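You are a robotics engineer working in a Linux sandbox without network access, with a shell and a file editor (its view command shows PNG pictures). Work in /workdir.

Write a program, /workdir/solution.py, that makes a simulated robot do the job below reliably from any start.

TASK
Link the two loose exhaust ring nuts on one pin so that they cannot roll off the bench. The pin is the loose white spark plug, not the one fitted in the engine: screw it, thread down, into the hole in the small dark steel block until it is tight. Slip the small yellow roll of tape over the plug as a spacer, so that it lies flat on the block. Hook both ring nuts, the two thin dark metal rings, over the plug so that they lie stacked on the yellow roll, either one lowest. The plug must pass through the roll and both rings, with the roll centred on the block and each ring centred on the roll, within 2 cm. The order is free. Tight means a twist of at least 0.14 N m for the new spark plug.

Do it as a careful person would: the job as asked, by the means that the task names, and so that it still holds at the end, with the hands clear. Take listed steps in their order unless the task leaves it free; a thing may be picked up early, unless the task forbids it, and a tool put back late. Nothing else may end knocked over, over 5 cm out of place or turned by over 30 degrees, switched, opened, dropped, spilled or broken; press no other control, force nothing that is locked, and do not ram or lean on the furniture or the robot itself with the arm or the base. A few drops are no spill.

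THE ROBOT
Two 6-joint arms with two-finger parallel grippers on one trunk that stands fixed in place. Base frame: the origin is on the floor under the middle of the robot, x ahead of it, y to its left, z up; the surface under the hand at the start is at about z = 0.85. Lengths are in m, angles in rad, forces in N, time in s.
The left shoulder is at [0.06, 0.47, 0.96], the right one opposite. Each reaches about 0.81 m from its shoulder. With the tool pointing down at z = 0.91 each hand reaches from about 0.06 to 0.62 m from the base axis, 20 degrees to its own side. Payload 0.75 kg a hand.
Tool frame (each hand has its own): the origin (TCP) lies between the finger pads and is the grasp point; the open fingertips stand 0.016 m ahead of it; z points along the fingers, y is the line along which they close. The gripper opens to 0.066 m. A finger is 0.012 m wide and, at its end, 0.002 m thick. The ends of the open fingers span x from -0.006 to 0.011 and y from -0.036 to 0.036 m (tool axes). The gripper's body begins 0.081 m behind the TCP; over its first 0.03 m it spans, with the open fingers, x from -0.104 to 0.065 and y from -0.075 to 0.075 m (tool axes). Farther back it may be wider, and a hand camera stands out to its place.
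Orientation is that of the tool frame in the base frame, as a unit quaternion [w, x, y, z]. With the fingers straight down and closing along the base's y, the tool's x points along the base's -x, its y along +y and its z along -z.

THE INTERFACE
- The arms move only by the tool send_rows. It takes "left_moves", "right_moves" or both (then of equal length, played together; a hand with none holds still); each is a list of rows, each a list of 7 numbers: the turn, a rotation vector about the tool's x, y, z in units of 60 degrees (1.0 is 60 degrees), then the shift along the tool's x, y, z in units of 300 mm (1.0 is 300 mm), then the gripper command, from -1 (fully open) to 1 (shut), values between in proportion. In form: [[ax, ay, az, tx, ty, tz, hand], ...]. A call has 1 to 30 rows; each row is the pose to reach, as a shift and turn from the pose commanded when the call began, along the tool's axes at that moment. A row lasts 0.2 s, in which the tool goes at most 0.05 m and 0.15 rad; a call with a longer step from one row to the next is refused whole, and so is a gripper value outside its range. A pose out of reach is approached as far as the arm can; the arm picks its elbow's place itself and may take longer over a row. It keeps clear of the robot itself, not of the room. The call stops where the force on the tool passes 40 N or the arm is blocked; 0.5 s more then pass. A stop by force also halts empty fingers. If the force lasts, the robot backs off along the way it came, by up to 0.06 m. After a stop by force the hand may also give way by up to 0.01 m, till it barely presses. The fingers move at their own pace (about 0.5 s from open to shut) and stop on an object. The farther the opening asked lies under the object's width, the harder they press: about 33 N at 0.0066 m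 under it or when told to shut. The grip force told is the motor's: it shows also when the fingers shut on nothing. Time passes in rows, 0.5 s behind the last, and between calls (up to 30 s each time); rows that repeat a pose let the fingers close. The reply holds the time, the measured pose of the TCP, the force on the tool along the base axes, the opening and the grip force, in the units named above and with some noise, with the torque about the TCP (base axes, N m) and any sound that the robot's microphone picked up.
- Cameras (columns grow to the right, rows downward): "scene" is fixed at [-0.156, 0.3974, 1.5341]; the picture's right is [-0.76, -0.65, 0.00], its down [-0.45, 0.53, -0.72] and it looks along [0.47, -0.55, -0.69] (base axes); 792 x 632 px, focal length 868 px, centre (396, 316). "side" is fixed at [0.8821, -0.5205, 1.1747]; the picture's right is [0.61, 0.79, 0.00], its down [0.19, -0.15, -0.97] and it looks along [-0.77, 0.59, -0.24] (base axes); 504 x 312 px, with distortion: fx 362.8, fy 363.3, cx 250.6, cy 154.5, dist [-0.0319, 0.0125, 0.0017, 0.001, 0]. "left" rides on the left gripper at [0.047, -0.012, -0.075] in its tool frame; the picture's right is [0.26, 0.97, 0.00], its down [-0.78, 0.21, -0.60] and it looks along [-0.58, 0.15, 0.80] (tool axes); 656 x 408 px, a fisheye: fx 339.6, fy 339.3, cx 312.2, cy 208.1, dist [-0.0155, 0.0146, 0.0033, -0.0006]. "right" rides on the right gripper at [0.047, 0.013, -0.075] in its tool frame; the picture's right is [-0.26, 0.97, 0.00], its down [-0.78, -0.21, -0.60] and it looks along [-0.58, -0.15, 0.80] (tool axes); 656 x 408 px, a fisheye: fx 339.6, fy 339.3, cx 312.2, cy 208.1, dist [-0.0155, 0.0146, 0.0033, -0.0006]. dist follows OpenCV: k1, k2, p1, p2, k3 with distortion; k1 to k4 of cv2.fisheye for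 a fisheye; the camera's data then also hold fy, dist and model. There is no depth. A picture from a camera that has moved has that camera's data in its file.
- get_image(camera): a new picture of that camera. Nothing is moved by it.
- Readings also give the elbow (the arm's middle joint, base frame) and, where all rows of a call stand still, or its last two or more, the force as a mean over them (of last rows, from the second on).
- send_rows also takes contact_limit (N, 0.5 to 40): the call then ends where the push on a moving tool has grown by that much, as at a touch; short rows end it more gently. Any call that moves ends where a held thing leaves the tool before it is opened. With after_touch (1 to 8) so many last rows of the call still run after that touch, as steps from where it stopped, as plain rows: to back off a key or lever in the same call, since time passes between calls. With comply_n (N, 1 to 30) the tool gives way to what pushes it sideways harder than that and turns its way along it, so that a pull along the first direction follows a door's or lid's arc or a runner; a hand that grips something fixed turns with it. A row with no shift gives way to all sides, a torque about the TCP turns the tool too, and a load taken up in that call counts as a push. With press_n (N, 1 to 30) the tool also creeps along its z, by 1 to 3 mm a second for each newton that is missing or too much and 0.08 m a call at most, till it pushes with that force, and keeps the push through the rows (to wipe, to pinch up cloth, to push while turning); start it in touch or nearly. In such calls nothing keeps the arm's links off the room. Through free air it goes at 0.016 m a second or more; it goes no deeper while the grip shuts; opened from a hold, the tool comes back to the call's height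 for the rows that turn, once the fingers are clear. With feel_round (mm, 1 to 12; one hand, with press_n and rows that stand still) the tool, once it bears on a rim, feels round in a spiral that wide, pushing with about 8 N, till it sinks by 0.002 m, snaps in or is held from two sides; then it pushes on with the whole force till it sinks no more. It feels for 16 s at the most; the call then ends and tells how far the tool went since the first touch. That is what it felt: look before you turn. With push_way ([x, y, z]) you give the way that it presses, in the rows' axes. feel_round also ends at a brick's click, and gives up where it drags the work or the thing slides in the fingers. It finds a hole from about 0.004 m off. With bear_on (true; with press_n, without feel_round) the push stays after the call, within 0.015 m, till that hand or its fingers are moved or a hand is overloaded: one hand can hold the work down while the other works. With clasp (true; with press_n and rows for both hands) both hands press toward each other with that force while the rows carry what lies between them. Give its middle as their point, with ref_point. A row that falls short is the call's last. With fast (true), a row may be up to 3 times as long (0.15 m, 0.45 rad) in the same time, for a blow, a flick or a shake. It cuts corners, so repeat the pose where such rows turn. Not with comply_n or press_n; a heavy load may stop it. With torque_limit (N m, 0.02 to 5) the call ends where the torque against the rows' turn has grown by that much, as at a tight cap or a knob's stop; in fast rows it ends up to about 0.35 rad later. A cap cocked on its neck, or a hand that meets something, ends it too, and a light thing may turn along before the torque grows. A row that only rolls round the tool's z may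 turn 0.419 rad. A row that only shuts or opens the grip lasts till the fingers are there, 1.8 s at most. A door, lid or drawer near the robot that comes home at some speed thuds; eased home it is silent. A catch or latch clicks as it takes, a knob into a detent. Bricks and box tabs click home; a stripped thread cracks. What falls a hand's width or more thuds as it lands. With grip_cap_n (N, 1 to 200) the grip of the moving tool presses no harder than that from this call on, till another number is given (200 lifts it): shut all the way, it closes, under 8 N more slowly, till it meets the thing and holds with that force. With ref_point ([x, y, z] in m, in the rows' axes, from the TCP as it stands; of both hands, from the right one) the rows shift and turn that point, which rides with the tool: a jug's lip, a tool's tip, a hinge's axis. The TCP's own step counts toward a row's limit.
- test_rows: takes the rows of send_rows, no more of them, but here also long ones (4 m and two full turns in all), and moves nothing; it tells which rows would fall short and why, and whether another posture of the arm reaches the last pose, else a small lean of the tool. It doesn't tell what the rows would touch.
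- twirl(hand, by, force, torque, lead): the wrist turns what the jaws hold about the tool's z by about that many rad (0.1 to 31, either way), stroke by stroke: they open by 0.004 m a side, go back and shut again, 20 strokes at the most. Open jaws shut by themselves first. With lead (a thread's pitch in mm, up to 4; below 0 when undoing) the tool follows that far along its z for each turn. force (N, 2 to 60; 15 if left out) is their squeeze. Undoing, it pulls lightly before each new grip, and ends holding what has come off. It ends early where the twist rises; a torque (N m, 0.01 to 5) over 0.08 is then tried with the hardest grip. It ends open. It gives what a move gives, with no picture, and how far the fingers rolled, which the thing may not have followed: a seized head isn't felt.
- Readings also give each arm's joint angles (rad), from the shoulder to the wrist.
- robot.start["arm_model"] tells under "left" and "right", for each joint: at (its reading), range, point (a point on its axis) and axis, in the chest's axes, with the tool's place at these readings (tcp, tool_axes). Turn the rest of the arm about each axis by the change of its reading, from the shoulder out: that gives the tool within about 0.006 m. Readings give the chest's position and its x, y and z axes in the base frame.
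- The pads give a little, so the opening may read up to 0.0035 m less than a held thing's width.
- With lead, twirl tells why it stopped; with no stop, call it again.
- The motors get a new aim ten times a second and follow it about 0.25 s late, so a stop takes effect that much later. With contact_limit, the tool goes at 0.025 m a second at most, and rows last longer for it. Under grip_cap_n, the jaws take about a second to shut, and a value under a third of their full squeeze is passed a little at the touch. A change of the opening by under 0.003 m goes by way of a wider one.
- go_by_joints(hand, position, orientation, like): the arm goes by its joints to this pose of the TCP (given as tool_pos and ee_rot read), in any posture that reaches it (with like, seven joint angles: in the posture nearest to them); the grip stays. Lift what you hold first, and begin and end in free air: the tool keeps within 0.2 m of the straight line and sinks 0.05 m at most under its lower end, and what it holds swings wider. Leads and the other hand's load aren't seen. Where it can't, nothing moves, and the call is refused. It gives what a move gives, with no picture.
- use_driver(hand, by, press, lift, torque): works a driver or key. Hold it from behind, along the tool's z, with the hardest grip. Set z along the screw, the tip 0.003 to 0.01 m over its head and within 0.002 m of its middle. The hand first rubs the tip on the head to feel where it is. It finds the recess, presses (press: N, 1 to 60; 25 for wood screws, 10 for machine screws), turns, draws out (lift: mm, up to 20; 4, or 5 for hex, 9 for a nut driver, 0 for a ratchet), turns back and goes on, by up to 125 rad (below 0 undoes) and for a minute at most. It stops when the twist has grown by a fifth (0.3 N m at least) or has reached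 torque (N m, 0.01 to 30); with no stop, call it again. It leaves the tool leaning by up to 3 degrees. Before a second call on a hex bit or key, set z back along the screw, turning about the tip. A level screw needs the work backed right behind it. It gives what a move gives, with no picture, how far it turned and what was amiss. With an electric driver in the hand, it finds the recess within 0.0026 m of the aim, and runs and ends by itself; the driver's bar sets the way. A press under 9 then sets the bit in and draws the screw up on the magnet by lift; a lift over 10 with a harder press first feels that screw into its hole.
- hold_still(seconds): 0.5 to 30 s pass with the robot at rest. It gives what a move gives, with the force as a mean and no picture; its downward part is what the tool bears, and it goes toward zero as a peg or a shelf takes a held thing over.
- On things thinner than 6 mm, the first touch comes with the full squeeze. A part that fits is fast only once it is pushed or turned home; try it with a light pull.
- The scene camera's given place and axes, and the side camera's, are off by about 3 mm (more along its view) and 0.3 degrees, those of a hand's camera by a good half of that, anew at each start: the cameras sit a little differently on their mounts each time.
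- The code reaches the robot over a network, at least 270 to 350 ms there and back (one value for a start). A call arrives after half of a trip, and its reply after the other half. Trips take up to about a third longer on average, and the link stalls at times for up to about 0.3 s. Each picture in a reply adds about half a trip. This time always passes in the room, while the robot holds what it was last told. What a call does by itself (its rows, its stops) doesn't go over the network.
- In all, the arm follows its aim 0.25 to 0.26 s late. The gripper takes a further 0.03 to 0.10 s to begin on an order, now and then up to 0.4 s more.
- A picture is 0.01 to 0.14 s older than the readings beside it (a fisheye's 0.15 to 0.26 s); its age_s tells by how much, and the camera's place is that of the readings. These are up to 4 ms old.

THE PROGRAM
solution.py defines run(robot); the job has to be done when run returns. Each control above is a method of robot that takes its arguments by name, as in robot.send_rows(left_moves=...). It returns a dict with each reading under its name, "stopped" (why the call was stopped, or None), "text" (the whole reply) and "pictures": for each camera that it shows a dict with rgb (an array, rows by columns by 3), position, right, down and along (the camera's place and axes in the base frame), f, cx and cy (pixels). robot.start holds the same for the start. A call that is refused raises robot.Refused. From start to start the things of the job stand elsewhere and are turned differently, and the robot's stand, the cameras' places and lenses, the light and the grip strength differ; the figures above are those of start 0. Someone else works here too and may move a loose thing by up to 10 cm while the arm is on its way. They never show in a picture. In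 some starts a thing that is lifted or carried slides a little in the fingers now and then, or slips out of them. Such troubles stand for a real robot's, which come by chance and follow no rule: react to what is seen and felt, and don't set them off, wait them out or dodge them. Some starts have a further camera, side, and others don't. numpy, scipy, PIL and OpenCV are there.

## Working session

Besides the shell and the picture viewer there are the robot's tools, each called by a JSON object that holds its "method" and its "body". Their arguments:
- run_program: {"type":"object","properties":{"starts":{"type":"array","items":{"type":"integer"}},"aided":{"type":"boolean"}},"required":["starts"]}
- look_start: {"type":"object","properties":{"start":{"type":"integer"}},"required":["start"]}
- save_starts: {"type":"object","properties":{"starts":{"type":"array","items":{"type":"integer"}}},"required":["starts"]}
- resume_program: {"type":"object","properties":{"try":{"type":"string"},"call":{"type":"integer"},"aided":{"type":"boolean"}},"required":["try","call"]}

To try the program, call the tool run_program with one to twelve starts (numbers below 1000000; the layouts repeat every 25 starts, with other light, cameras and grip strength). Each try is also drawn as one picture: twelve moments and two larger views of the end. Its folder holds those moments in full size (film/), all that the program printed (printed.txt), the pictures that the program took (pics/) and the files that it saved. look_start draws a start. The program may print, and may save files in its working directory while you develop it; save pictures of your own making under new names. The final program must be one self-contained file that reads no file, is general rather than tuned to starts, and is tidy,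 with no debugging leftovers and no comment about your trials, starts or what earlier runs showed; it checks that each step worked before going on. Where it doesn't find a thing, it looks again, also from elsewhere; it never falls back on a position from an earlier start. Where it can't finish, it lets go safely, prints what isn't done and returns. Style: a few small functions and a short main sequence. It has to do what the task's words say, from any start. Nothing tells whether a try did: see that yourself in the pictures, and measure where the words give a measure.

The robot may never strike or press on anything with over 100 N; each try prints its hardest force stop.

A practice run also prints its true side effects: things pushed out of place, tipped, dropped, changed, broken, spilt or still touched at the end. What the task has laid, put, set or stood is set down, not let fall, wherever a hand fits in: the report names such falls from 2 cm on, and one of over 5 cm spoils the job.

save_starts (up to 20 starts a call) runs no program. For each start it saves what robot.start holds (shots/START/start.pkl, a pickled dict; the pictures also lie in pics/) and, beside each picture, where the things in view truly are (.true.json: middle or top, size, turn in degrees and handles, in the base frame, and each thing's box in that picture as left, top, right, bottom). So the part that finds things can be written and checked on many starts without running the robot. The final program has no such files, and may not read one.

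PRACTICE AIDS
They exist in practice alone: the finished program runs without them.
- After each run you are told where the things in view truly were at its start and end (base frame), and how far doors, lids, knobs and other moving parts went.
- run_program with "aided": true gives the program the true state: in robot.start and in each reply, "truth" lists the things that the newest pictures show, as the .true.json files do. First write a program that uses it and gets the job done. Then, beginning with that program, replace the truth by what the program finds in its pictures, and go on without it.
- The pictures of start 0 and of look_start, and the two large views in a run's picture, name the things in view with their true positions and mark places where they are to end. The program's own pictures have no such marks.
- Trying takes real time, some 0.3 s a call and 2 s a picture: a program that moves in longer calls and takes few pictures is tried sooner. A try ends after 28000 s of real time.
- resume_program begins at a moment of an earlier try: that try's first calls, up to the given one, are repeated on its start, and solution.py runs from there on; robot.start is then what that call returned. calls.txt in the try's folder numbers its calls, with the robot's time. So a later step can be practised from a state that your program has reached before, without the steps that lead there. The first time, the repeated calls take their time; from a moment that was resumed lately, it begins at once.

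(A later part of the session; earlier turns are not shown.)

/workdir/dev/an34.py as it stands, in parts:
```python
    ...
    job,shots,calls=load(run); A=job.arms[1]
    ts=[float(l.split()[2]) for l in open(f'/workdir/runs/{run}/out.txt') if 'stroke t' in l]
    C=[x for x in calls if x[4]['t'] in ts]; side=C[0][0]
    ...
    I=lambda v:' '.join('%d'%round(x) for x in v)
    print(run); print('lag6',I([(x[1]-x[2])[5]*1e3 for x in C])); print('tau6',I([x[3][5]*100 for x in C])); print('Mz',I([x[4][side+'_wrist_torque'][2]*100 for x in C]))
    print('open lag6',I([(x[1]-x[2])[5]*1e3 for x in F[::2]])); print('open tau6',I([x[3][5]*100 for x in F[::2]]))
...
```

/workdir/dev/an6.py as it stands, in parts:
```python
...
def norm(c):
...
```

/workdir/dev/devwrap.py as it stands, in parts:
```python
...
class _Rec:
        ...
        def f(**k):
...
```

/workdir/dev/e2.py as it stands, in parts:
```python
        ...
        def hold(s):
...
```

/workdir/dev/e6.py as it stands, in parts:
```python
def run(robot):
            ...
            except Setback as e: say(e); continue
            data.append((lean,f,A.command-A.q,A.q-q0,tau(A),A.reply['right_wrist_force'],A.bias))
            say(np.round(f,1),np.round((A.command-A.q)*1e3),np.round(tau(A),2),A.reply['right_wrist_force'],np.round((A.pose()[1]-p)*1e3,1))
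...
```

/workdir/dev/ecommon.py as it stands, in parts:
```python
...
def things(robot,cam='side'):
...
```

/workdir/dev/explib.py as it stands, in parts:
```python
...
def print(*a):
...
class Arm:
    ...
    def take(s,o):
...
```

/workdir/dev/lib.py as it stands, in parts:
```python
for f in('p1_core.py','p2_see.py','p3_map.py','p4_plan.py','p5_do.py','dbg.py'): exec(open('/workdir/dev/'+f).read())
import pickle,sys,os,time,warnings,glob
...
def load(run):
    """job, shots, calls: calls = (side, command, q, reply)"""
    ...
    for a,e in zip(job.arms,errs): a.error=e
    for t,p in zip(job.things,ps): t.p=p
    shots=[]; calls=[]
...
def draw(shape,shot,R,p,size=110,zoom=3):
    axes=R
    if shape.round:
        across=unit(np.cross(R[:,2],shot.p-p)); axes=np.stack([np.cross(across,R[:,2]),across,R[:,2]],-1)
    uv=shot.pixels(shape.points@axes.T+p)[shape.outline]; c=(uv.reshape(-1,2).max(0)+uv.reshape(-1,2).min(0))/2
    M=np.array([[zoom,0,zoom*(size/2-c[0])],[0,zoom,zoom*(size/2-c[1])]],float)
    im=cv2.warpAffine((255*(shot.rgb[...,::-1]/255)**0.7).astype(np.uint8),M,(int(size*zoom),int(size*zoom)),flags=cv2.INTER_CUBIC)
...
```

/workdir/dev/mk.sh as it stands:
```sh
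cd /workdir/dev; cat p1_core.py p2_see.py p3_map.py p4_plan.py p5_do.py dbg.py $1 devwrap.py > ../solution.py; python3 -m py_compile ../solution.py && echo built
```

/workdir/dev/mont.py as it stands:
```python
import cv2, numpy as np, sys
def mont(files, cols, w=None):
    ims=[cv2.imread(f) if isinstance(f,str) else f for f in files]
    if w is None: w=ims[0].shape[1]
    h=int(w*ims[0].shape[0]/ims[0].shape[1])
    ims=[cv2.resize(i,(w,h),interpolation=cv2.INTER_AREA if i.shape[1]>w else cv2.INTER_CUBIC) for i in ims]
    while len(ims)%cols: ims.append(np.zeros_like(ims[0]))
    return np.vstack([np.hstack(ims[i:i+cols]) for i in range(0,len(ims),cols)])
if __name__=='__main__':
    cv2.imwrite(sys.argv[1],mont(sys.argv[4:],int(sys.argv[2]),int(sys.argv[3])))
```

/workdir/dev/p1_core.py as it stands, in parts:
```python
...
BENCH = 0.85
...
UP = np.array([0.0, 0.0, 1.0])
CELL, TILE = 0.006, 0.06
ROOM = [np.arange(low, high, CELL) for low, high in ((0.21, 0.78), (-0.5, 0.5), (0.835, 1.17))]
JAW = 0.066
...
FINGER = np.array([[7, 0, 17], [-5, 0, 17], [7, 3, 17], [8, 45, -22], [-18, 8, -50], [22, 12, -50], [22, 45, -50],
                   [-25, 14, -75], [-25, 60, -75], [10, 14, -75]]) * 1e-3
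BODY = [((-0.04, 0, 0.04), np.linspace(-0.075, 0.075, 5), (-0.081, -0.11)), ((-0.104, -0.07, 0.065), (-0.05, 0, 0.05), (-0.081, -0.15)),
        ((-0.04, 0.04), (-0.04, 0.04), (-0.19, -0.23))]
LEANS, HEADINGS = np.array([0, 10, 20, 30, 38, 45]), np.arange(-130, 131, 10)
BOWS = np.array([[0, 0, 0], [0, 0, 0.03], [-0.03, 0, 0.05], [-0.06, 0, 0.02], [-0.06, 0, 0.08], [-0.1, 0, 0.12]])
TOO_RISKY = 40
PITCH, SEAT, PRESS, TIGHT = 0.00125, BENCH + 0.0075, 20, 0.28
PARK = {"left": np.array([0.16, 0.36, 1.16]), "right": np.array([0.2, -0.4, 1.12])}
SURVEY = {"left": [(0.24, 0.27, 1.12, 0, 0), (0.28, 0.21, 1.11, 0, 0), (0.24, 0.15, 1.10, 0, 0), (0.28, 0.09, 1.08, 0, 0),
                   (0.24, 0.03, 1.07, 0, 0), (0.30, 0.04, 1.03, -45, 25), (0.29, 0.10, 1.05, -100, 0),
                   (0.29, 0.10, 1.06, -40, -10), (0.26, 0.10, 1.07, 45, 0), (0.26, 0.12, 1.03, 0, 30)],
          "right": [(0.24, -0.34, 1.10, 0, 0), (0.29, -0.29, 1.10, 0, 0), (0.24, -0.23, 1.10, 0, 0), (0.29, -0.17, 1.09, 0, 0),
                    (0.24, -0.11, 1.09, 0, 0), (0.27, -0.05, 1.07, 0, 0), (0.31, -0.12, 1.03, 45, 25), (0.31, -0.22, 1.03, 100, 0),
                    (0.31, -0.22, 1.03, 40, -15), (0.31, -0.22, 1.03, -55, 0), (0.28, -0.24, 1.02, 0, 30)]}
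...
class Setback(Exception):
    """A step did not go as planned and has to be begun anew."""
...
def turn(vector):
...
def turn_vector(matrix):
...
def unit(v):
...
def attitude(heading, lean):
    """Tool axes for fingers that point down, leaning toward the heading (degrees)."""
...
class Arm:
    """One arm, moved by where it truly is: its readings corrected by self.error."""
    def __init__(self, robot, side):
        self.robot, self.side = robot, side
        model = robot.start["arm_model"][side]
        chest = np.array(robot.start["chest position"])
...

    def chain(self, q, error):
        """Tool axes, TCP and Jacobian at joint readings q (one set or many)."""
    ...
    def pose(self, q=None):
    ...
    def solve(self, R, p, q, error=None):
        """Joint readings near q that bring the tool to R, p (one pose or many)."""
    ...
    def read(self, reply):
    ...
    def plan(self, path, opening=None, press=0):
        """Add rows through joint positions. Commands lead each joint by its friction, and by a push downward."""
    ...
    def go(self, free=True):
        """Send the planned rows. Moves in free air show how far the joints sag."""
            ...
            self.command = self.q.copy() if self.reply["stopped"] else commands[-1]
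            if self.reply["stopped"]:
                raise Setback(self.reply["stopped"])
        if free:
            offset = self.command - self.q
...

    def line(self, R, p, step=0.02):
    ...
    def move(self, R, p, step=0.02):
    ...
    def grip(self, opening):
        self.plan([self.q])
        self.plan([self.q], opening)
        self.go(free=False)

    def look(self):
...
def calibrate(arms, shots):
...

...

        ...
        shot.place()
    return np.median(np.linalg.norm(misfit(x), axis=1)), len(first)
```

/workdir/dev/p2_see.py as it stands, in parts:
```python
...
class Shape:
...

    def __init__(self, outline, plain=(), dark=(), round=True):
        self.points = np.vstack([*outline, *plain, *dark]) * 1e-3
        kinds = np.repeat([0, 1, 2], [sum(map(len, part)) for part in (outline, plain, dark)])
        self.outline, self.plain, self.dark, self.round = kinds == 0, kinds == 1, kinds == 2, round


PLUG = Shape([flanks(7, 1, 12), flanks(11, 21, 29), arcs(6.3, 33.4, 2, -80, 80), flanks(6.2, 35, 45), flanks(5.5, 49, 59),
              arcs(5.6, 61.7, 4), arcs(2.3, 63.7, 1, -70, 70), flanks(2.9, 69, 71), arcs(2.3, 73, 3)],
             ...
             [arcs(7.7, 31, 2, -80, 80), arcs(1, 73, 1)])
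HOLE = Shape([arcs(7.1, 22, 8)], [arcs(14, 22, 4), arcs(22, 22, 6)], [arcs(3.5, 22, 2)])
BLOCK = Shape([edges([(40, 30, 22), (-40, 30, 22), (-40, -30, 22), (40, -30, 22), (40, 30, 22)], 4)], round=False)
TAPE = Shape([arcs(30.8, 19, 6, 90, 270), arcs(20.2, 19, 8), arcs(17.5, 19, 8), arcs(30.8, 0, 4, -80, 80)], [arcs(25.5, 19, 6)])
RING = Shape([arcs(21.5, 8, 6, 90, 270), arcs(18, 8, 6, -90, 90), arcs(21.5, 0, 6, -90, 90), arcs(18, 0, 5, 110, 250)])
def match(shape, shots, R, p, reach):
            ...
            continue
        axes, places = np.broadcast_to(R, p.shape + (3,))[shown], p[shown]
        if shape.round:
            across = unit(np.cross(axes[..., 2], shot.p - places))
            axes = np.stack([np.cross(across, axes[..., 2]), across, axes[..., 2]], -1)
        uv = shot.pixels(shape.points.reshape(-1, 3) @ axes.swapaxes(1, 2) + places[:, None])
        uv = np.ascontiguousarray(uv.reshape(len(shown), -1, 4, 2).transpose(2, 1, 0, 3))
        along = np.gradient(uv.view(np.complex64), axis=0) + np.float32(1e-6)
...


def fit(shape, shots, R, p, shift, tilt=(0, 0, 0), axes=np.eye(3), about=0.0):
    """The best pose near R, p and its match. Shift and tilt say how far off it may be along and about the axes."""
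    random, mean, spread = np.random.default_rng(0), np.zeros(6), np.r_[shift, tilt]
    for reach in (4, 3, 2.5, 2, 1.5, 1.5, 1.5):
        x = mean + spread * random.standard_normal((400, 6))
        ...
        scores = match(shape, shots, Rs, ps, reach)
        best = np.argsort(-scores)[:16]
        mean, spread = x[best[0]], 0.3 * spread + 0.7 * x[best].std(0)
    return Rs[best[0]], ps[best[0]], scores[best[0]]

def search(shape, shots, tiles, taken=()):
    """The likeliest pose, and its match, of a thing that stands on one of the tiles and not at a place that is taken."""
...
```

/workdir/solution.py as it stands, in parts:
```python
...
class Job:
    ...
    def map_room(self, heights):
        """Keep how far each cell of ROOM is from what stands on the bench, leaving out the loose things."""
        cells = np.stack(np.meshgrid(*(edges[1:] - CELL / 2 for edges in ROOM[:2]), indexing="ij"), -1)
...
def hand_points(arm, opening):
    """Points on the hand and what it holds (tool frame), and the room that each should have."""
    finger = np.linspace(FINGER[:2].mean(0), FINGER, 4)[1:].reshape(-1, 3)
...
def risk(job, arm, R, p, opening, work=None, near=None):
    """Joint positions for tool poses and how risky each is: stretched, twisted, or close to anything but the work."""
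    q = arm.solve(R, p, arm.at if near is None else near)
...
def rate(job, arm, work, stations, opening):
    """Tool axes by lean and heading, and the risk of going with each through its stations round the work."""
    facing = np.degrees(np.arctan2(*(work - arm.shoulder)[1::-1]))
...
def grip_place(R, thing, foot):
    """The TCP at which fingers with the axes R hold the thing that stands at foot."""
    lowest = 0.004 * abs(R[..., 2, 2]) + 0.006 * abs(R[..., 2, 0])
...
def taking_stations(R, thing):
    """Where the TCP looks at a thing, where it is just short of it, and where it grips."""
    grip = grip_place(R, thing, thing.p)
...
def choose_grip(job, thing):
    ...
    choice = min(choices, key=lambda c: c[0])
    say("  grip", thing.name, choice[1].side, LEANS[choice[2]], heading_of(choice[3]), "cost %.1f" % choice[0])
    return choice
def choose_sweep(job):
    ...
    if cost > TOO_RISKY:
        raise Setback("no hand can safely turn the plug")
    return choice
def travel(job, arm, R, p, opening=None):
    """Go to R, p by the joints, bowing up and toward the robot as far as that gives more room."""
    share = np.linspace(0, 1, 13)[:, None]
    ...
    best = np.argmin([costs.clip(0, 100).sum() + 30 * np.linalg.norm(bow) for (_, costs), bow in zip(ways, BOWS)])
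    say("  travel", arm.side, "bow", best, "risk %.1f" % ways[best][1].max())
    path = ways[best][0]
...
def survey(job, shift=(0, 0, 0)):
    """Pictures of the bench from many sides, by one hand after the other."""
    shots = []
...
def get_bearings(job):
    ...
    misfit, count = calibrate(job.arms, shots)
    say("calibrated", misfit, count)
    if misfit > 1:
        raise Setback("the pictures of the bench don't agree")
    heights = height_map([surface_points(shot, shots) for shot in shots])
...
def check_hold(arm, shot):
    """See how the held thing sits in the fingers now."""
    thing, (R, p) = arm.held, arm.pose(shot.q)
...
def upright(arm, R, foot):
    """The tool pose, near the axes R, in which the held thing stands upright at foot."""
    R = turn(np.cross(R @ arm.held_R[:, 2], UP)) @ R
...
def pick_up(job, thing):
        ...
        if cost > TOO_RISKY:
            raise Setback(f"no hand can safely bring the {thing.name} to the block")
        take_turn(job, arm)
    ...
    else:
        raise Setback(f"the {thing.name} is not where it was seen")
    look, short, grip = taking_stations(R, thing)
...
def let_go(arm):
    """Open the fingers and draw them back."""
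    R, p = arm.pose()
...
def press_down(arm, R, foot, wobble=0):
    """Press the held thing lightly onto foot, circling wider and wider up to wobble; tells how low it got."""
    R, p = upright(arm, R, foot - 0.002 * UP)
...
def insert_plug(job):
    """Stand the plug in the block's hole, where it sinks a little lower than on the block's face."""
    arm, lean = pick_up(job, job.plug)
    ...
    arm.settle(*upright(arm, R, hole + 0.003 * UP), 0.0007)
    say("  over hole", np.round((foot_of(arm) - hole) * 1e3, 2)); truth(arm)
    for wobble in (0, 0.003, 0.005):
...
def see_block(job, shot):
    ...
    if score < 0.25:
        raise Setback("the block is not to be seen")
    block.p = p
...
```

```bash
cd /workdir/dev && python3 - <<'E'
def sub(f,a,b):
    s=open(f).read(); assert s.count(a)==1,(f,a,s.count(a)); open(f,'w').write(s.replace(a,b))
sub('p1_core.py',"PITCH, SEAT, PRESS, TIGHT = 0.00125, BENCH + 0.0075, 20, 0.28\n","PITCH, SEAT, MOUTH = 0.00125, BENCH + 0.0075, BENCH + 0.02\nPRESS, TIGHT = 20, 0.17\nATTEMPTS = 10\n")
sub('p1_core.py',"""            if self.reply["stopped"]:
                raise Setback(self.reply["stopped"])
""","""            if self.held and self.gap < 0.005:
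                lost, self.held = self.held, None
                raise Setback(f"the {lost.name} has slipped out of the fingers")
            if self.reply["stopped"]:
                raise Setback(self.reply["stopped"])
""")
sub('p1_core.py',"""        self.plan([self.q])
        self.plan([self.q], opening)
        self.go(free=False)
""","""        self.plan([self.q])
        self.plan([self.q], opening)
        self.go(free=False)
""")
sub('p1_core.py',"    return np.median(np.linalg.norm(misfit(x), axis=1)), len(first)","    return np.median(np.linalg.norm(misfit(x), axis=1))")
s=open('p2_see.py').read()
s=s.replace('''    def __init__(self, outline, plain=(), dark=(), round=True):''','''    def __init__(self, outline, plain=(), dark=(), axis=UP, foot=0 * UP):''')
s=s.replace('''        self.outline, self.plain, self.dark, self.round = kinds == 0, kinds == 1, kinds == 2, round
''','''        self.outline, self.plain, self.dark = kinds == 0, kinds == 1, kinds == 2
        self.axis, self.foot = axis, foot
''')
i=s.index('PLUG = Shape'); j=s.index('HOLE = Shape')
s=s[:i]+'''PLUG_LOOKS = ([flanks(7, 1, 12), flanks(11, 21, 29), arcs(6.3, 33.4, 2, -80, 80), flanks(6.2, 35, 45), flanks(5.5, 49, 59),
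               arcs(5.6, 61.7, 4), arcs(2.3, 63.7, 1, -70, 70), flanks(2.9, 69, 71), arcs(2.3, 73, 3)],
              [arcs(6.2, 39, 2, -50, 50), arcs(5.5, 51, 2, -50, 50), edges([(6, 0, 36), (5.5, 0, 58)], 2)],
              [arcs(7.7, 31, 2, -80, 80), arcs(1, 73, 1)])
TOPPLED = turn([0, -np.pi / 2, 0])
PLUG = Shape(*PLUG_LOOKS)
LYING_PLUG = Shape(*PLUG_LOOKS, TOPPLED[:, 2], np.array([0.042, 0, 0.0105]))
'''+s[j:]
i=s.index('BLOCK = Shape'); j=s.index('TAPE = Shape'); s=s[:i]+s[j:]
s=s.replace('''        axes, places = np.broadcast_to(R, p.shape + (3,))[shown], p[shown]
        if shape.round:
            across = unit(np.cross(axes[..., 2], shot.p - places))
            axes = np.stack([np.cross(across, axes[..., 2]), across, axes[..., 2]], -1)
        uv = shot.pixels(shape.points.reshape(-1, 3) @ axes.swapaxes(1, 2) + places[:, None])
''','''        axis, foot = np.broadcast_to(R @ shape.axis, p.shape)[shown], (p + R @ shape.foot)[shown]
        across = unit(np.cross(axis, shot.p - foot))
        uv = shot.pixels(shape.points.reshape(-1, 3) @ np.stack([np.cross(across, axis), across, axis], 1) + foot[:, None])
''')
s=s.replace('''        best = np.argsort(-scores)[:16]
''','''        best = np.argsort(0.002 * ((x / (usual + 1e-9)) ** 2).sum(1) - scores)[:16]
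''').replace('''    random, mean, spread = np.random.default_rng(0), np.zeros(6), np.r_[shift, tilt]
''','''    random, mean = np.random.default_rng(0), np.zeros(6)
    spread = usual = np.r_[shift, tilt]
''')
i=s.index('def search('); s=s[:i]+'''def search(thing, shots, tiles, levels, taken):
    """The likeliest pose, and its match, of a thing on one of the tiles and levels, away from places that are taken."""
    found = []
    for level in levels:
        cells = bench_grid((-TILE / 2,) * 2, (TILE / 2,) * 2, 0.0025, level).reshape(-1, 3)
        for x, y in tiles:
            places = cells + [x, y, 0]
            free = (np.linalg.norm((places[:, None] - np.reshape(taken, (-1, 3))) * [1, 1, 4], axis=-1) > 0.025).all(1)
            for R in turn(np.outer(thing.headings, UP)):
                scores = match(thing.shape, shots, R, places, 3) * free
                found.append((scores.max(), R, places[scores.argmax()]))
    likeliest = sorted(found, key=lambda f: -f[0])[:5]
    return max((fit(thing.shape, shots, R, p, (0.0015, 0.0015, 0), thing.play) for _, R, p in likeliest), key=lambda f: f[2])
'''
open('p2_see.py','w').write(s)
E
cat > p4_plan.py <<'E'


# ---------------------------------------------------------------- what the robot knows

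class Thing:
    """A loose thing: its looks and measures, how the fingers take it, and the pose of its foot (p is None if unknown)."""

    def __init__(self, name, shape, sure, radius, height, hold=None, width=None, opening=None):
        self.name, self.shape, self.sure, self.radius, self.height = name, shape, sure, radius, height
        self.hold, self.width, self.opening = hold, width, opening
        lies = shape.axis is not UP
        self.headings, self.play = np.radians(np.arange(0, 360, 8) if lies else [0]), (0, 0, 0.07 * lies)
        self.R, self.p = np.eye(3), None


class Job:
    def __init__(self, robot):
        self.arms = [Arm(robot, "left"), Arm(robot, "right")]
        self.block = Thing("block", HOLE, 0.56, 0.046, 0.022)
        self.plug = Thing("plug", PLUG, 0.36, 0.012, 0.073, 0.022, 0.020, 0.040)
        self.fallen = Thing("fallen plug", LYING_PLUG, 0.3, 0.04, 0.022, 0.003, 0.011, 0.03)
        self.tape = Thing("tape", TAPE, 0.36, 0.031, 0.019, 0.005, 0.060, JAW)
        self.rings = [Thing("ring", RING, 0.42, 0.0215, 0.008, 0.0025, 0.042, 0.055) for _ in range(2)]
        self.things = [self.block, self.plug, self.fallen, self.tape, *self.rings]
        self.room, self.tiles, self.plug_home = None, None, None
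        self.inserted, self.tight, self.stack = False, False, [self.block]

    def known(self, but=None):
        return [thing for thing in self.things if thing.p is not None and thing is not but]

    def top(self):
        """The middle of the stack's upper face."""
        return self.block.p + sum(thing.height for thing in self.stack) * UP

    def follow_plug(self):
        height = BENCH
        for thing in self.stack:
            thing.p = np.r_[self.plug.p[:2], height]
            height += thing.height

    def map_room(self, heights):
        """Keep how far each cell of ROOM is from what stands on the bench, leaving out the loose things."""
        cells = np.stack(np.meshgrid(*(edges[1:] - CELL / 2 for edges in ROOM[:2]), indexing="ij"), -1)
        for thing in self.known():
            near = np.linalg.norm(cells - thing.p[:2], axis=-1) < thing.radius + 0.025
            heights = np.where(near & (heights < thing.p[2] + thing.height + 0.025), BENCH, heights)
        solid = (ROOM[2][:-1] < heights[..., None]) & (heights[..., None] > BENCH + 0.022)
        self.room = ndimage.distance_transform_edt(~solid, CELL)


# ---------------------------------------------------------------- choosing poses

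def hand_points(arm, opening):
    """Points on the hand and what it holds (tool frame), and the room that each should have."""
    finger = np.linspace(FINGER[:2].mean(0), FINGER, 4)[1:].reshape(-1, 3)
    finger = np.vstack([FINGER[:3], finger]) + [0, opening / 2, 0]
    body = np.vstack([np.stack(np.meshgrid(*box), -1).reshape(-1, 3) for box in BODY])
    points = [finger, finger * [1, -1, 1]]
    if arm.held:
        points.append(arcs(arm.held.radius, 0, 2).reshape(-1, 3) @ arm.held_R.T + arm.held_p)
    slim = np.vstack(points)
    return np.vstack([slim, body]), np.repeat([0.015, 0.04], [len(slim), len(body)])


def risk(job, arm, R, p, opening, work=None, near=None):
    """Joint positions for tool poses and how risky each is: stretched, twisted, or close to anything but the work."""
    q = arm.solve(R, p, arm.at if near is None else near)
    points, margins = hand_points(arm, opening)
    hand = p[:, None] + points @ R.swapaxes(1, 2)
    wrist = p - 0.2 * R[..., 2]
    forearm = np.linspace(wrist, arm.shoulder, 12, axis=1)[:, :8]
    cells = (np.hstack([hand, forearm]) - [edges[0] for edges in ROOM]) / CELL - 0.5
    room = [ndimage.map_coordinates(job.room, cells.transpose(2, 0, 1), order=1, mode="nearest") / np.r_[margins, [0.08] * 8],
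            (hand[:, margins > 0.02, 2] - BENCH) / 0.025, abs(q[:, 4:5]) / 0.4]
    for thing in job.known(but=arm.held):
        if work is None or np.linalg.norm((thing.p - work)[:2]) > 0.015:
            aside = np.linalg.norm((hand - thing.p)[..., :2], axis=-1) - thing.radius
            above = hand[..., 2] - thing.p[2] - thing.height
            room.append(np.hypot(aside.clip(0), above.clip(0)) / margins)
    stretch = np.linalg.norm(wrist - arm.shoulder, axis=1)
    cost = 16 * np.sqrt(((1 - np.hstack(room)).clip(0) ** 4).sum(1)) + ((stretch - 0.55).clip(0) / 0.025) ** 2 + (q[:, 5] / 1.5) ** 2
    reached = (stretch < 0.6) & (np.linalg.norm(arm.pose(q)[1] - p, axis=1) < 0.001)
    in_range = ((q > arm.range[:, 0] + 0.1) & (q < arm.range[:, 1] - 0.1)).all(1)
    return q, np.where(reached & in_range, cost, np.inf)


def rate(job, arm, work, stations, opening, leans=LEANS, headings=None):
    """Tool axes by lean and heading, and the risk of going with each through its stations round the work."""
    facing = np.degrees(np.arctan2(*(work - arm.shoulder)[1::-1]))
    headings, leans = np.meshgrid(facing + HEADINGS if headings is None else headings, leans)
    R = attitude(headings.ravel(), leans.ravel())
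    costs = np.max([risk(job, arm, R, p, opening, work)[1] for p in stations(R)], 0)
    return R.reshape(*leans.shape, 3, 3), costs.reshape(leans.shape) + (leans / 35) ** 2


def safest(choices, doing):
    """The choice with the least risk, which each has as its first entry."""
    cost, *choice = min(choices, key=lambda c: c[0])
    say("  choice", doing, "cost %.1f" % cost, describe(choice))
    if cost > TOO_RISKY:
        raise Setback(f"no hand can safely {doing}")
    return choice


def sweeps(R, costs, extras):
    """For each lean and each span of headings, at its extra cost: the least risk, and the axes at both ends."""
    for span, extra in extras.items():
        runs = np.lib.stride_tricks.sliding_window_view(costs, span + 1, 1).max(-1) + extra
        yield from ((runs[k, i], R[k, i + span], R[k, i]) for k, i in enumerate(runs.argmin(1)))


def grip_place(R, thing, foot):
    """The TCP at which fingers with the axes R hold the thing that stands at foot."""
    lowest = 0.004 * abs(R[..., 2, 2]) + 0.006 * abs(R[..., 2, 0])
    return foot + np.multiply.outer(thing.hold + lowest, UP) - 0.012 * R[..., 2]


def taking_stations(R, thing):
    """Where the TCP looks at a thing, where it is just short of it, and where it grips."""
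    grip = grip_place(R, thing, thing.p)
    ahead = unit(np.cross(R[..., 1], UP))
    return grip - 0.07 * R[..., 2], grip - 0.018 * ahead + 0.008 * UP, grip


def placing_stations(R, job, arm, thing):
    """Where the TCP holds a thing above the block, the plug so that the hole shows, and where it lets go."""
    if thing is job.plug:
        above = job.top() - R @ [0.022, 0.012 * arm.sign, 0.052]
    else:
        above = grip_place(R, thing, job.block.p + 0.09 * UP)
    return above, grip_place(R, thing, job.top())


def viewing_station(R, job, arm):
    """Where the TCP is when the camera sees the stack at a slant, past the fingers and what they hold."""
    return job.block.p + 0.055 * UP - R @ [0.02, 0.1 * arm.sign, 0.09]


def grips(job, thing):
    """For each arm and lean: the least risk in taking a thing and bringing it to the block, and the axes to take it."""
    for arm in job.arms:
        R, taking = rate(job, arm, thing.p, lambda R: taking_stations(R, thing), thing.opening)
        placing = rate(job, arm, job.block.p, lambda R: placing_stations(R, job, arm, thing), thing.opening)[1]
        yield from ((taking[k].min() + placing[k].min(), arm, R[k, taking[k].argmin()], lean) for k, lean in enumerate(LEANS))


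def righting_grips(job, thing):
    """Grips that lean toward the lying plug's thread: the risk, the axes to take it, and those to stand it up again."""
    heading = np.degrees(np.arctan2(thing.R[1, 0], thing.R[0, 0]))
    for arm in job.arms:
        for turned, lean in ((0, 45), (0, 38), (180, -35), (180, -25)):
            R, taking = rate(job, arm, thing.p, lambda R: taking_stations(R, thing), thing.opening, [lean], [heading + turned])
            axes, placing = rate(job, arm, job.plug_home, lambda R: [job.plug_home + 0.042 * UP - back * R[..., 2] for back in (0.012, 0.08)],
                                 thing.opening, [lean - 90 * np.sign(lean)])
            yield taking.min() + placing.min(), arm, R[0, 0], axes[0, placing.argmin()]


def turning_sweeps(job):
    """For each arm: the risk of turning the plug about, and the axes where a stroke begins and ends."""
    for arm in job.arms:
        R, costs = rate(job, arm, job.plug.p, lambda R: [grip_place(R, job.plug, np.r_[job.plug.p[:2], z]) for z in (SEAT, MOUTH + 0.03)], job.plug.opening)
        for cost, first, last in sweeps(R, costs + 2 * (LEANS[:, None] > 0), {12: 0, 6: 2}):
            yield cost, arm, first, last


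def travel(job, arm, R, p, opening=None):
    """Go to R, p by the joints, bowing up and toward the robot as far as that gives more room."""
    share = np.linspace(0, 1, 13)[:, None]
    direct = arm.q + (arm.solve(R, p, arm.at) - arm.q) * share
    axes, places = arm.pose(direct)
    ways = [risk(job, arm, axes, places + np.sin(np.pi * share) * bow, arm.gap, near=direct) for bow in BOWS]
    best = np.argmin([costs.clip(0, 100).sum() + 30 * np.linalg.norm(bow) for (_, costs), bow in zip(ways, BOWS)])
    say("  travel", arm.side, "bow", best, "risk %.1f" % ways[best][1].max()) if ways[best][1].max() > 8 else None
    path = ways[best][0]
    arm.plan([*path[1:], path[-1]], opening)
    arm.go()
E
cat > p5_do.py <<'E'


# ---------------------------------------------------------------- looking

def park(job, arm):
    if np.linalg.norm(arm.pose()[1] - PARK[arm.side]) > 0.04:
        if job.room is None:
            arm.move(attitude(0, 0), PARK[arm.side], 0.04)
        else:
            travel(job, arm, attitude(0, 0), PARK[arm.side], JAW)


def take_turn(job, arm):
    for other in job.arms:
        if other is not arm:
            park(job, other)


def survey(job, shift):
    """Pictures of the bench from many sides, by one hand after the other."""
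    shots = []
    for arm in job.arms:
        take_turn(job, arm)
        for *place, heading, lean in SURVEY[arm.side]:
            arm.move(attitude(heading, lean), np.add(place, shift), 0.035)
            shots.append(arm.look())
    return shots


def spot(job, thing, shots, levels=(BENCH,)):
    """Search the pictures for a thing; tells whether it was found."""
    R, p, score = search(thing, shots, job.tiles, levels, [other.p for other in job.known(but=thing)])
    say("  search", thing.name, np.round(p, 4), "%.2f" % score)
    thing.R, thing.p = R, p if score > 1.25 * thing.sure else None
    return thing.p is not None


def spot_things(job, shots):
    """Find the things where they stand or have fallen: on the bench, or on one another."""
    on_block = BENCH + job.block.height
    for thing in job.things:
        thing.p = None
    job.inserted = job.tight or not spot(job, job.block, shots)
    if job.inserted:
        if not spot(job, job.plug, shots, [SEAT] if job.tight else np.linspace(SEAT, MOUTH, 6)):
            raise Setback("the block is not to be seen")
        job.follow_plug()
    for thing in (job.tape, *job.rings):
        if thing not in job.stack and not spot(job, thing, shots):
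            spot(job, thing, shots, [BENCH + 0.008, BENCH + 0.019, on_block])
    if not job.inserted and not any(spot(job, thing, shots, [level]) for level in (BENCH, on_block) for thing in (job.plug, job.fallen)):
        raise Setback("the plug is not to be seen")


def take_stock(job, attempt):
    """Calibrate the arms, find the things and map what else stands on the bench. Each attempt looks from other places."""
    shots = survey(job, 0.02 * np.array([np.cos(2 * attempt) - 1, np.sin(2 * attempt), 0]))
    misfit = calibrate(job.arms, shots)
    say("calibrated", misfit, "t", job.arms[1].reply["t"])
    if misfit > 1:
        raise Setback("the pictures of the bench don't agree")
    heights = height_map([surface_points(shot, shots) for shot in shots])
    stride = round(TILE / CELL)
    bare = ndimage.maximum_filter(abs(heights - BENCH - 0.008) < 0.02, stride)
    job.tiles = [(ROOM[0][i], ROOM[1][j]) for i, j in np.argwhere(bare) if i % stride == j % stride == stride // 2]
    spot_things(job, shots)
    job.map_room(heights)
    if job.plug_home is None:
        job.plug_home = np.r_[(job.fallen if job.plug.p is None else job.plug).p[:2], BENCH]


def confirm(job, thing, shots):
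    """Find a thing anew in close pictures; tells whether it still is about where it was."""
    tiles = [tile for tile in job.tiles if np.linalg.norm(tile - thing.p[:2]) < 0.15]
    near = fit(thing.shape, shots, thing.R, thing.p, (0.003, 0.003, 0), thing.play)
    far = search(thing, shots, tiles, [thing.p[2]], [other.p for other in job.rings if other in job.known(but=thing)])
    moved = far[2] > max(near[2] + 0.1, 1.15 * thing.sure)
    say("  confirm", thing.name, np.round((near[1] - thing.p) * 1e3, 1), "%.2f" % near[2], "far", np.round((far[1] - thing.p) * 1e3), "%.2f" % far[2], "MOVED" * int(moved))
    if near[2] < thing.sure and not moved:
        raise Setback(f"the {thing.name} is not where it was")
    thing.R, thing.p, _ = far if moved else near
    return not moved


def see_stack(job, arm):
    """Find the plug in the block anew, at a slant from two sides; tells the pictures."""
    for _ in range(3):
        R, costs = rate(job, arm, job.block.p, lambda R: [viewing_station(R, job, arm)], arm.gap)
        views, shots = safest(sweeps(R, costs, {6: 0, 3: 6}), "look at the block"), []
        for axes in sorted(views, key=lambda axes: -np.trace(axes.T @ arm.pose()[0])):
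            travel(job, arm, axes, viewing_station(axes, job, arm))
            shots.append(arm.look())
        stayed = confirm(job, job.plug, shots)
        job.follow_plug()
        if stayed:
            return shots
    raise Setback("the block keeps moving")


def check_hold(arm, shot):
    """See how the held thing sits in the fingers now."""
    thing, (R, p) = arm.held, arm.pose(shot.q)
    start = thing.shape, [shot], R @ arm.held_R, p + R @ arm.held_p
    still = fit(*start, (0.0007, 0.0004, 0.0003), (0.01, 0.01, 0), R, thing.hold)
    slid = fit(*start, (0.003, 0.0004, 0.003), (0.02, 0.1, 0), R, thing.hold)
    say("  hold", *[[np.round((R.T @ (f[1] - p) - arm.held_p) * 1e3, 1), np.round(np.degrees(np.cross(arm.held_R[:, 2], R.T @ f[0][:, 2]))), round(f[2], 2)] for f in (still, slid)], arm.gap)
    axes, foot, _ = slid if slid[2] > still[2] + 0.05 else still
    arm.held_R, arm.held_p = R.T @ axes, R.T @ (foot - p)


# ---------------------------------------------------------------- carrying

def upright(arm, R, foot):
    """The tool pose, near the axes R, in which the held thing stands upright at foot."""
    axis = R @ arm.held_R[:, 2]
    R = turn(np.cross(axis, UP) / np.sinc(np.arccos(min(axis[2], 1)) / np.pi)) @ R
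    return R, foot - R @ arm.held_p


def foot_of(arm):
    R, p = arm.pose()
    return p + R @ arm.held_p


def pick_up(job, thing, options=grips):
    """Take a thing with the safest of the grips; tells the arm, and how that grip is to put it down."""
    for _ in range(3):
        arm, R, placing = safest(options(job, thing), f"take the {thing.name}")
        take_turn(job, arm)
        travel(job, arm, R, taking_stations(R, thing)[0], thing.opening)
        if confirm(job, thing, [arm.look()]):
            break
    else:
        raise Setback(f"the {thing.name} keeps moving")
    look, short, grip = taking_stations(R, thing)
    arm.settle(R, short, 0.002)
    arm.settle(R, grip, step=0.01)
    arm.grip(0)
    rep(arm, R, grip, "  gripped")
    if abs(arm.gap - thing.width) > 0.004:
        raise Setback(f"the fingers have missed the {thing.name}")
    axes, p = arm.pose()
    arm.held, arm.held_R, arm.held_p = thing, axes.T @ thing.R, axes.T @ (thing.p - p) * [1, 0, 1]
    arm.origin = R, thing.p
    arm.plan(arm.line(R, grip + 0.02 * UP)[:-1])
    arm.move(R, look)
    return arm, placing


def placing_axes(job, arm, lean):
    thing = arm.held
    R, costs = rate(job, arm, job.block.p, lambda R: placing_stations(R, job, arm, thing), thing.opening, [lean])
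    return safest(zip(costs[0], R[0]), f"bring the {thing.name} to the block")[0]


def press_down(arm, R, foot, wobble=0):
    """Press the held thing lightly onto foot, circling wider and wider up to wobble; tells how low it got."""
    R, p = upright(arm, R, foot - 0.002 * UP)
    path = arm.line(R, p, 0.003)
    arm.plan(path[:-1])
    if wobble:
        angles = np.arange(1, 25) * np.pi / 4
        circles = np.c_[np.cos(angles), np.sin(angles), 0 * angles] * wobble * np.minimum(1, angles[:, None] / (4 * np.pi))
        arm.plan(arm.solve(R, p + circles, path[-1]), press=4)
    arm.plan(path[-1:] * 2, press=4)
    arm.go(free=False)
    say("  pressed", np.round((foot_of(arm) - foot) * 1e3, 2), wobble, arm.reply[arm.side + "_wrist_force"])
    return foot_of(arm)[2]


def let_go(arm, opening):
    """Open the fingers and draw them back."""
    R, p = arm.pose()
    arm.held = None
    arm.grip(opening)
    arm.move(R, p - 0.06 * R[:, 2])


def put_back(job, arm):
    """Set the held thing down on the place that it came from."""
    R, foot = arm.origin
    travel(job, arm, *upright(arm, R, foot + 0.04 * UP))
    check_hold(arm, arm.look())
    arm.settle(*upright(arm, R, foot + 0.005 * UP), 0.003)
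    press_down(arm, R, foot)
    let_go(arm, arm.held.opening)


def clear_hands(job):
    """Bring both hands away from the work, empty."""
    for arm in job.arms:
        arm.rows = []
        R, p = arm.pose()
        if p[2] < BENCH + 0.1:
            if not arm.held:
                arm.grip(np.clip(arm.gap + 0.015, 0.04, JAW))
            arm.move(R, np.r_[p[:2], BENCH + 0.11], 0.015)
        if arm.held:
            put_back(job, arm)
    for arm in sorted(job.arms, key=lambda arm: arm.pose()[1][2]):
        park(job, arm)


# ---------------------------------------------------------------- the plug

def stand_up(job):
    """Pick up the fallen plug and stand it where it stood at first."""
    plug = job.plug
    arm, R = pick_up(job, job.fallen, righting_grips)
    arm.held_R, arm.held_p = arm.held_R @ TOPPLED, arm.held_p + arm.held_R @ LYING_PLUG.foot
    arm.held, arm.origin, plug.p, job.fallen.p = plug, (R, job.plug_home), job.plug_home, None
    put_back(job, arm)


def insert_plug(job):
    """Stand the plug in the block's hole, where it sinks a little lower than on the block's face."""
    arm, lean = pick_up(job, job.plug)
    for _ in range(3):
        R = placing_axes(job, arm, lean)
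        travel(job, arm, R, placing_stations(R, job, arm, job.plug)[0])
        shot = arm.look()
        check_hold(arm, shot)
        if confirm(job, job.block, [shot]):
            break
    beside = job.top() + 0.018 * unit((foot_of(arm) - job.top()) * [1, 1, 0])
    arm.settle(*upright(arm, R, beside + 0.004 * UP), 0.002)
    face = press_down(arm, R, beside)
    arm.move(*upright(arm, R, beside + 0.005 * UP))
    shot = arm.look()
    check_hold(arm, shot)
    confirm(job, job.block, [shot])
    arm.settle(*upright(arm, R, job.top() + 0.003 * UP), 0.0007)
    say("  over hole", np.round((foot_of(arm) - job.top()) * 1e3, 2)); truth(arm)
    if not any(face - press_down(arm, R, job.top(), wobble) > 0.0012 for wobble in (0, 0.003, 0.005)):
        raise Setback("the plug has not found the hole")
    truth(arm)
    job.inserted, job.plug.p = True, np.r_[foot_of(arm)[:2], MOUTH]
    job.follow_plug()
    let_go(arm, job.plug.opening)


def swing(job, arm, R, span):
    """Joint positions, 15 degrees apart, that turn the tool from the axes R clockwise about the plug."""
    angles = np.linspace(0, span, round(span / np.radians(15)) + 1)
    axes = turn(-np.outer(angles, UP)) @ R
    places = grip_place(axes, job.plug, job.plug.p)
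    first = arm.solve(R, places[0], arm.at)
    return first + np.outer(angles, np.eye(6)[5]) if R[2, 2] < -0.999 else arm.solve(axes, places, first)


def stroke(job, arm, path, stepwise):
    """Grip the plug and turn it along the path, pressing so that the block stays; tells the twists felt on the way."""
    arm.grip(0)
    path = path + arm.q - path[0]
    arm.plan(path[:1], press=PRESS)
    for piece in path[1:, None] if stepwise else [path[1:]]:
        if abs(arm.gap - job.plug.width) > 0.003:
            raise Setback("the fingers have missed the plug's flats")
        arm.plan(piece, press=PRESS)
        arm.go(free=False)
        say("   stroke t", arm.reply["t"], "z %.1f" % ((job.plug.p[2] - SEAT) * 1e3), arm.reply[arm.side + "_wrist_torque"][2], arm.gap, np.round((arm.pose()[1] - arm.pose(piece[-1])[1]) * 1e3, 1), arm.reply[arm.side + "_wrist_force"])
        yield arm.reply[arm.side + "_wrist_torque"][2]


def turn_until_tight(job, arm, R, span):
    """Stroke after stroke, the last turn in small steps, till the twist has twice been TIGHT above its usual value."""
    plug, usual, high = job.plug, [0.1] * 3, 0
    for _ in range(round(14 * 2 * np.pi / span)):
        closing_in = high > 0 or plug.p[2] < SEAT + 1.2 * PITCH
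        for twist in stroke(job, arm, swing(job, arm, R, span), closing_in):
            high = high + 1 if twist > np.median(usual) + TIGHT else max(0, high - 0.25)
            if high > 1:
                return
            usual += [] if closing_in else [twist]
        plug.p[2] = max(SEAT, plug.p[2] - PITCH * span / (2 * np.pi))
        path = swing(job, arm, R, span)
        arm.plan([arm.q])
        arm.plan([arm.q], 0.034)
        arm.plan([*path[-2::-1], path[0]])
        arm.go()
    raise Setback("the plug does not get tight")


def screw_plug(job):
    plug = job.plug
    arm = safest(turning_sweeps(job), "turn the plug")[0]
    take_turn(job, arm)
    see_stack(job, arm)
    first, last = safest(((cost, *ends) for cost, own, *ends in turning_sweeps(job) if own is arm), "turn the plug")
    travel(job, arm, first, grip_place(first, plug, plug.p + 0.055 * UP), plug.opening)
    arm.settle(first, grip_place(first, plug, plug.p), step=0.015)
    turn_until_tight(job, arm, first, np.linalg.norm(turn_vector(first @ last.T)))
    truth(arm)
    let_go(arm, plug.opening)
    seat = fit(plug.shape, see_stack(job, arm), plug.R, plug.p, (0.002, 0.002, 0.002))[1]
    say("  seat %.1f" % ((seat[2] - SEAT) * 1e3))
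    if seat[2] > SEAT + 0.004:
        raise Setback("the plug is not down on its seat")
    job.tight, plug.p[2] = True, SEAT


# ---------------------------------------------------------------- the stack

def slip_over(job, thing):
    """Bring a thing over the plug and lay it on what is there; tells the arm."""
    arm, lean = pick_up(job, thing)
    check_hold(arm, see_stack(job, arm)[-1])
    R = placing_axes(job, arm, lean)
    travel(job, arm, *upright(arm, R, job.block.p + 0.1 * UP))
    check_hold(arm, arm.look())
    arm.settle(*upright(arm, R, job.block.p + 0.088 * UP), 0.002); truth(arm)
    arm.settle(*upright(arm, R, job.top() + 0.02 * UP), 0.0015)
    arm.settle(*upright(arm, R, job.top() + 0.001 * UP), 0.0012, 0.008); truth(arm)
    thing.p = foot_of(arm)
    let_go(arm, thing.opening)
    return arm


def stack(job, thing):
    """Add a thing to the stack, unless it has fallen onto it, and see that it lies there flat and centred."""
    if thing.p is None:
        arm = safest(turning_sweeps(job), "look at the block")[0]
        take_turn(job, arm)
    else:
        arm = slip_over(job, thing)
    shots = see_stack(job, arm)
    R, p, score = fit(thing.shape, shots, np.eye(3), job.top(), (0.003, 0.003, 0.002), (0.04, 0.04, 0))
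    say("  stacked", np.round((p - job.top()) * 1e3, 1), np.round(R[:, 2], 2), "%.2f" % score, "next level %.2f" % fit(RING, shots, np.eye(3), job.top() + thing.height * UP, (0.003, 0.003, 0.002), (0.04, 0.04, 0))[2])
    if score < 0.8 * thing.sure or R[2, 2] < 0.985 or np.linalg.norm((p - job.top()) * [1, 1, 3]) > 0.014:
        raise Setback(f"the {thing.name} does not lie on the stack")
    job.stack.append(thing)
    job.follow_plug()


def next_ring(job):
    """Of the rings not yet stacked, one that is nowhere on the bench, or else the one that is easiest to take."""
    loose = [ring for ring in job.rings if ring not in job.stack]
    return min(loose, key=lambda ring: 0 if ring.p is None else min(grip[0] for grip in grips(job, ring)))


# ---------------------------------------------------------------- the job

def work(job):
    if job.fallen.p is not None:
        stand_up(job)
    if not job.inserted:
        insert_plug(job)
    if not job.tight:
        screw_plug(job)
    if job.tape not in job.stack:
        stack(job, job.tape)
    while len(job.stack) < 4:
        stack(job, next_ring(job))


def run(robot):
    job = Job(robot)
    for attempt in range(ATTEMPTS):
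        try:
            if attempt:
                clear_hands(job)
            stock(job, attempt)
            work(job)
            break
        except (Setback, robot.Refused) as setback:
            say("SETBACK", setback)
            print("Setback:", setback)
    try:
        clear_hands(job)
    except (Setback, robot.Refused) as setback:
        print("The hands may not be clear:", setback)
    steps = {"the plug is not tight in the block": job.tight, "the tape is not on the block": job.tape in job.stack,
             "the rings are not both on the tape": len(job.stack) == 4}
    print("Done." if all(steps.values()) else "Not done: " + "; ".join(step for step, done in steps.items() if not done))
E
cat > dbg.py <<'E'

# ---- practice-only helpers
import os, pickle
def heading_of(R): return round(float(np.degrees(np.arctan2(-R[0,1],R[1,1]))))
def describe(c): return [x.side if isinstance(x,Arm) else (heading_of(x),round(float(np.degrees(np.arcsin(-x[2,0]))))) if np.ndim(x)==2 else int(x) for x in c]
def rep(a,R,p,tag=''):
    R1,p1=a.pose(); say(tag,'t',a.reply['t'],'miss',np.round((p1-p)*1e3,1),np.round(np.degrees(turn_vector(R1@R.T)),1),'gap',a.gap)
def tau(a):
    R,p,J=a.chain(a.q,0*a.error); return J.T@np.r_[a.reply[a.side+'_wrist_torque'],a.reply[a.side+'_wrist_force']]
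def truth(a):
    if 'truth' not in a.robot.start: return
    o=a.robot.get_image(camera=a.side); T=o.get('truth',[]); c=a.pose()[1]
    say('      truth',[(t['name'].split()[-1],t['centre'],t.get('yaw'),t.get('tilt')) for t in T if t['name'] in('new spark plug','spark plug stand','insulating tape','exhaust ring nut') and np.linalg.norm((t['centre']-c)[:2])<0.05])
def stock(job,attempt):
    st=job.arms[0].robot.start; f='/workdir/dev/cache/%.5f_%.1f.pkl'%(st['pictures']['right']['position'][0],st['pictures']['right']['f'])
    if os.path.exists(f) and CACHE and attempt==0:
        errs,job.room,job.tiles,ps=pickle.load(open(f,'rb'))
        for a,e in zip(job.arms,errs): a.error=e
        for t,p in zip([job.block,job.plug,job.tape,*job.rings],ps): t.p=p
        job.plug_home=job.plug.p.copy()
    else:
        take_stock(job,attempt)
    rec=([a.error for a in job.arms],job.room.astype(np.float32),job.tiles,[t.p for t in [job.block,job.plug,job.tape,*job.rings]])
    pickle.dump(rec,open('bearings%s.pkl'%(attempt or ''),'wb'))
    if attempt==0 and not os.path.exists(f): pickle.dump(rec,open(f,'wb'))
CACHE=True
E
python3 - <<'E'
def sub(f,a,b):
    s=open(f).read(); assert s.count(a)==1,(f,a,s.count(a)); open(f,'w').write(s.replace(a,b))
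sub('/workdir/dev/p1_core.py','self.robot, self.side = robot, side\n','self.robot, self.side, self.sign = robot, side, 1 if side == "left" else -1\n')
sub('/workdir/dev/lib.py','for t,p in zip(job.things,ps)','for t,p in zip([job.block,job.plug,job.tape,*job.rings],ps)')
sub('/workdir/dev/lib.py','''    axes=R
    if shape.round:
        across=unit(np.cross(R[:,2],shot.p-p)); axes=np.stack([np.cross(across,R[:,2]),across,R[:,2]],-1)
''','''    ax=R@shape.axis; p=p+R@shape.foot
    across=unit(np.cross(ax,shot.p-p)); axes=np.stack([np.cross(across,ax),across,ax],-1)
''')
E
sh mk.sh; cat > an36.py <<'E'
exec(open('lib.py').read())
# offline planner check, including the righting of a lying plug
say=lambda *a:None
for run in ('018_start3','018_start0','016_start6','016_start12'):
    job,shots,calls=load(run); job.plug_home=job.plug.p.copy(); t=time.time()
    best=lambda g:(lambda c:('%.1f'%c[0],describe(c[1:])))(min(g,key=lambda c:c[0]))
    print(run,[best(grips(job,th)) for th in (job.plug,job.tape,*job.rings)],time.time()-t)
    home=job.plug.p.copy(); job.plug.p=np.r_[job.block.p[:2],MOUTH]; print('  sweep',best(turning_sweeps(job)))
    for arm in job.arms:
        R,costs=rate(job,arm,job.block.p,lambda R:[viewing_station(R,job,arm)],0.06); print('  view',arm.side,best(sweeps(R,costs,{6:0,3:6})))
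    job.plug.p=None; out=[]
    for h in range(0,360,30):
        job.fallen.p=home+[0.02,0,0]; job.fallen.R=turn(np.radians(h)*UP); out.append((h,best(righting_grips(job,job.fallen))))
    print('  ',out)
E
python3 an36.py
```

```text
built
018_start3 [('0.2', ['right', (39, 10), 10]), ('1.0', ['right', (44, 20), 20]), ('0.2', ['right', (63, 10), 10]), ('6.1', ['left', (21, 45), 45])] 1.251894474029541
  sweep ('0.9', ['right', (91, 0), (-29, 0)])
  view left ('1.9', [(-56, 38), (-116, 38)])
  view right ('0.1', [(91, 0), (31, 0)])
   [(0, ('10.0', ['right', (180, -25), (39, 65)])), (30, ('10.7', ['right', (30, 45), (-51, -45)])), (60, ('6.4', ['right', (60, 45), (-51, -45)])), (90, ('6.4', ['right', (90, 45), (-51, -45)])), (120, ('6.6', ['right', (120, 45), (-51, -45)])), (150, ('7.6', ['right', (-30, -25), (39, 65)])), (180, ('7.3', ['right', (0, -25), (39, 65)])), (210, ('6.6', ['right', (30, -25), (39, 65)])), (240, ('7.4', ['right', (60, -25), (39, 65)])), (270, ('8.8', ['right', (90, -25), (39, 65)])), (300, ('9.1', ['right', (120, -25), (39, 65)])), (330, ('8.4', ['right', (150, -25), (39, 65)]))]
018_start0 [('0.7', ['right', (49, 20), 20]), ('1.4', ['right', (55, 20), 20]), ('6.0', ['right', (74, 38), 38]), ('36.5', ['right', (77, 38), 38])] 1.2672374248504639
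  sweep ('5.2', ['right', (91, 30), (31, 30)])
  view left ('1.1', [(-63, 20), (-123, 20)])
  view right ('0.9', [(111, 20), (51, 20)])
   [(0, ('6.0', ['right', (0, 45), (109, -45)])), (30, ('6.9', ['right', (30, 45), (109, -45)])), (60, ('8.7', ['right', (60, 45), (109, -45)])), (90, ('7.5', ['right', (-90, -35), (59, 55)])), (120, ('7.7', ['right', (-60, -25), (59, 65)])), (150, ('7.8', ['right', (-30, -25), (59, 65)])), (180, ('6.8', ['right', (0, -25), (59, 65)])), (210, ('8.0', ['right', (30, -25), (59, 65)])), (240, ('8.7', ['right', (60, -25), (59, 65)])), (270, ('8.2', ['right', (90, -25), (59, 65)])), (300, ('6.8', ['right', (120, -35), (59, 55)])), (330, ('6.2', ['right', (-30, 45), (109, -45)]))]
016_start6 [('0.1', ['right', (44, 0), 0]), ('5.6', ['right', (54, 45), 45]), ('0.8', ['right', (73, 10), 10]), ('2.2', ['right', (66, 30), 30])] 1.3743765354156494
  sweep ('0.5', ['right', (114, 0), (-6, 0)])
  view left ('1.1', [(-70, 20), (-130, 20)])
  view right ('0.4', [(104, 10), (44, 10)])
   [(0, ('8.2', ['right', (180, -25), (54, 65)])), (30, ('10.0', ['right', (30, 45), (-26, -45)])), (60, ('7.4', ['right', (60, 45), (-26, -45)])), (90, ('5.9', ['right', (90, 45), (-26, -45)])), (120, ('6.2', ['right', (120, 45), (-26, -45)])), (150, ('6.9', ['right', (-30, -25), (54, 65)])), (180, ('8.3', ['right', (0, -25), (54, 65)])), (210, ('inf', ['left', (-150, 45), (167, -45)])), (240, ('inf', ['left', (-120, 45), (167, -45)])), (270, ('8.5', ['right', (90, -25), (54, 65)])), (300, ('9.2', ['right', (120, -25), (54, 65)])), (330, ('8.9', ['right', (150, -25), (54, 65)]))]
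016_start12 [('0.2', ['right', (49, 10), 10]), ('0.0', ['right', (26, 0), 0]), ('1.5', ['right', (75, 20), 20]), ('4.2', ['right', (47, 38), 38])] 1.2806172370910645
  sweep ('0.5', ['right', (117, 0), (-3, 0)])
  view left ('0.9', [(-62, 20), (-122, 20)])
  view right ('0.4', [(107, 10), (47, 10)])
   [(0, ('12.5', ['right', (0, 38), (159, -52)])), (30, ('6.7', ['right', (30, 45), (149, -45)])), (60, ('8.1', ['right', (60, 45), (149, -45)])), (90, ('8.2', ['right', (-90, -25), (49, 65)])), (120, ('8.5', ['right', (-60, -25), (49, 65)])), (150, ('7.8', ['right', (-30, -25), (49, 65)])), (180, ('6.6', ['right', (0, -25), (49, 65)])), (210, ('7.8', ['right', (30, -25), (49, 65)])), (240, ('8.0', ['right', (60, -25), (49, 65)])), (270, ('8.8', ['right', (90, -25), (49, 65)])), (300, ('9.0', ['right', (120, -25), (49, 65)])), (330, ('7.7', ['right', (150, -25), (49, 65)]))]
```

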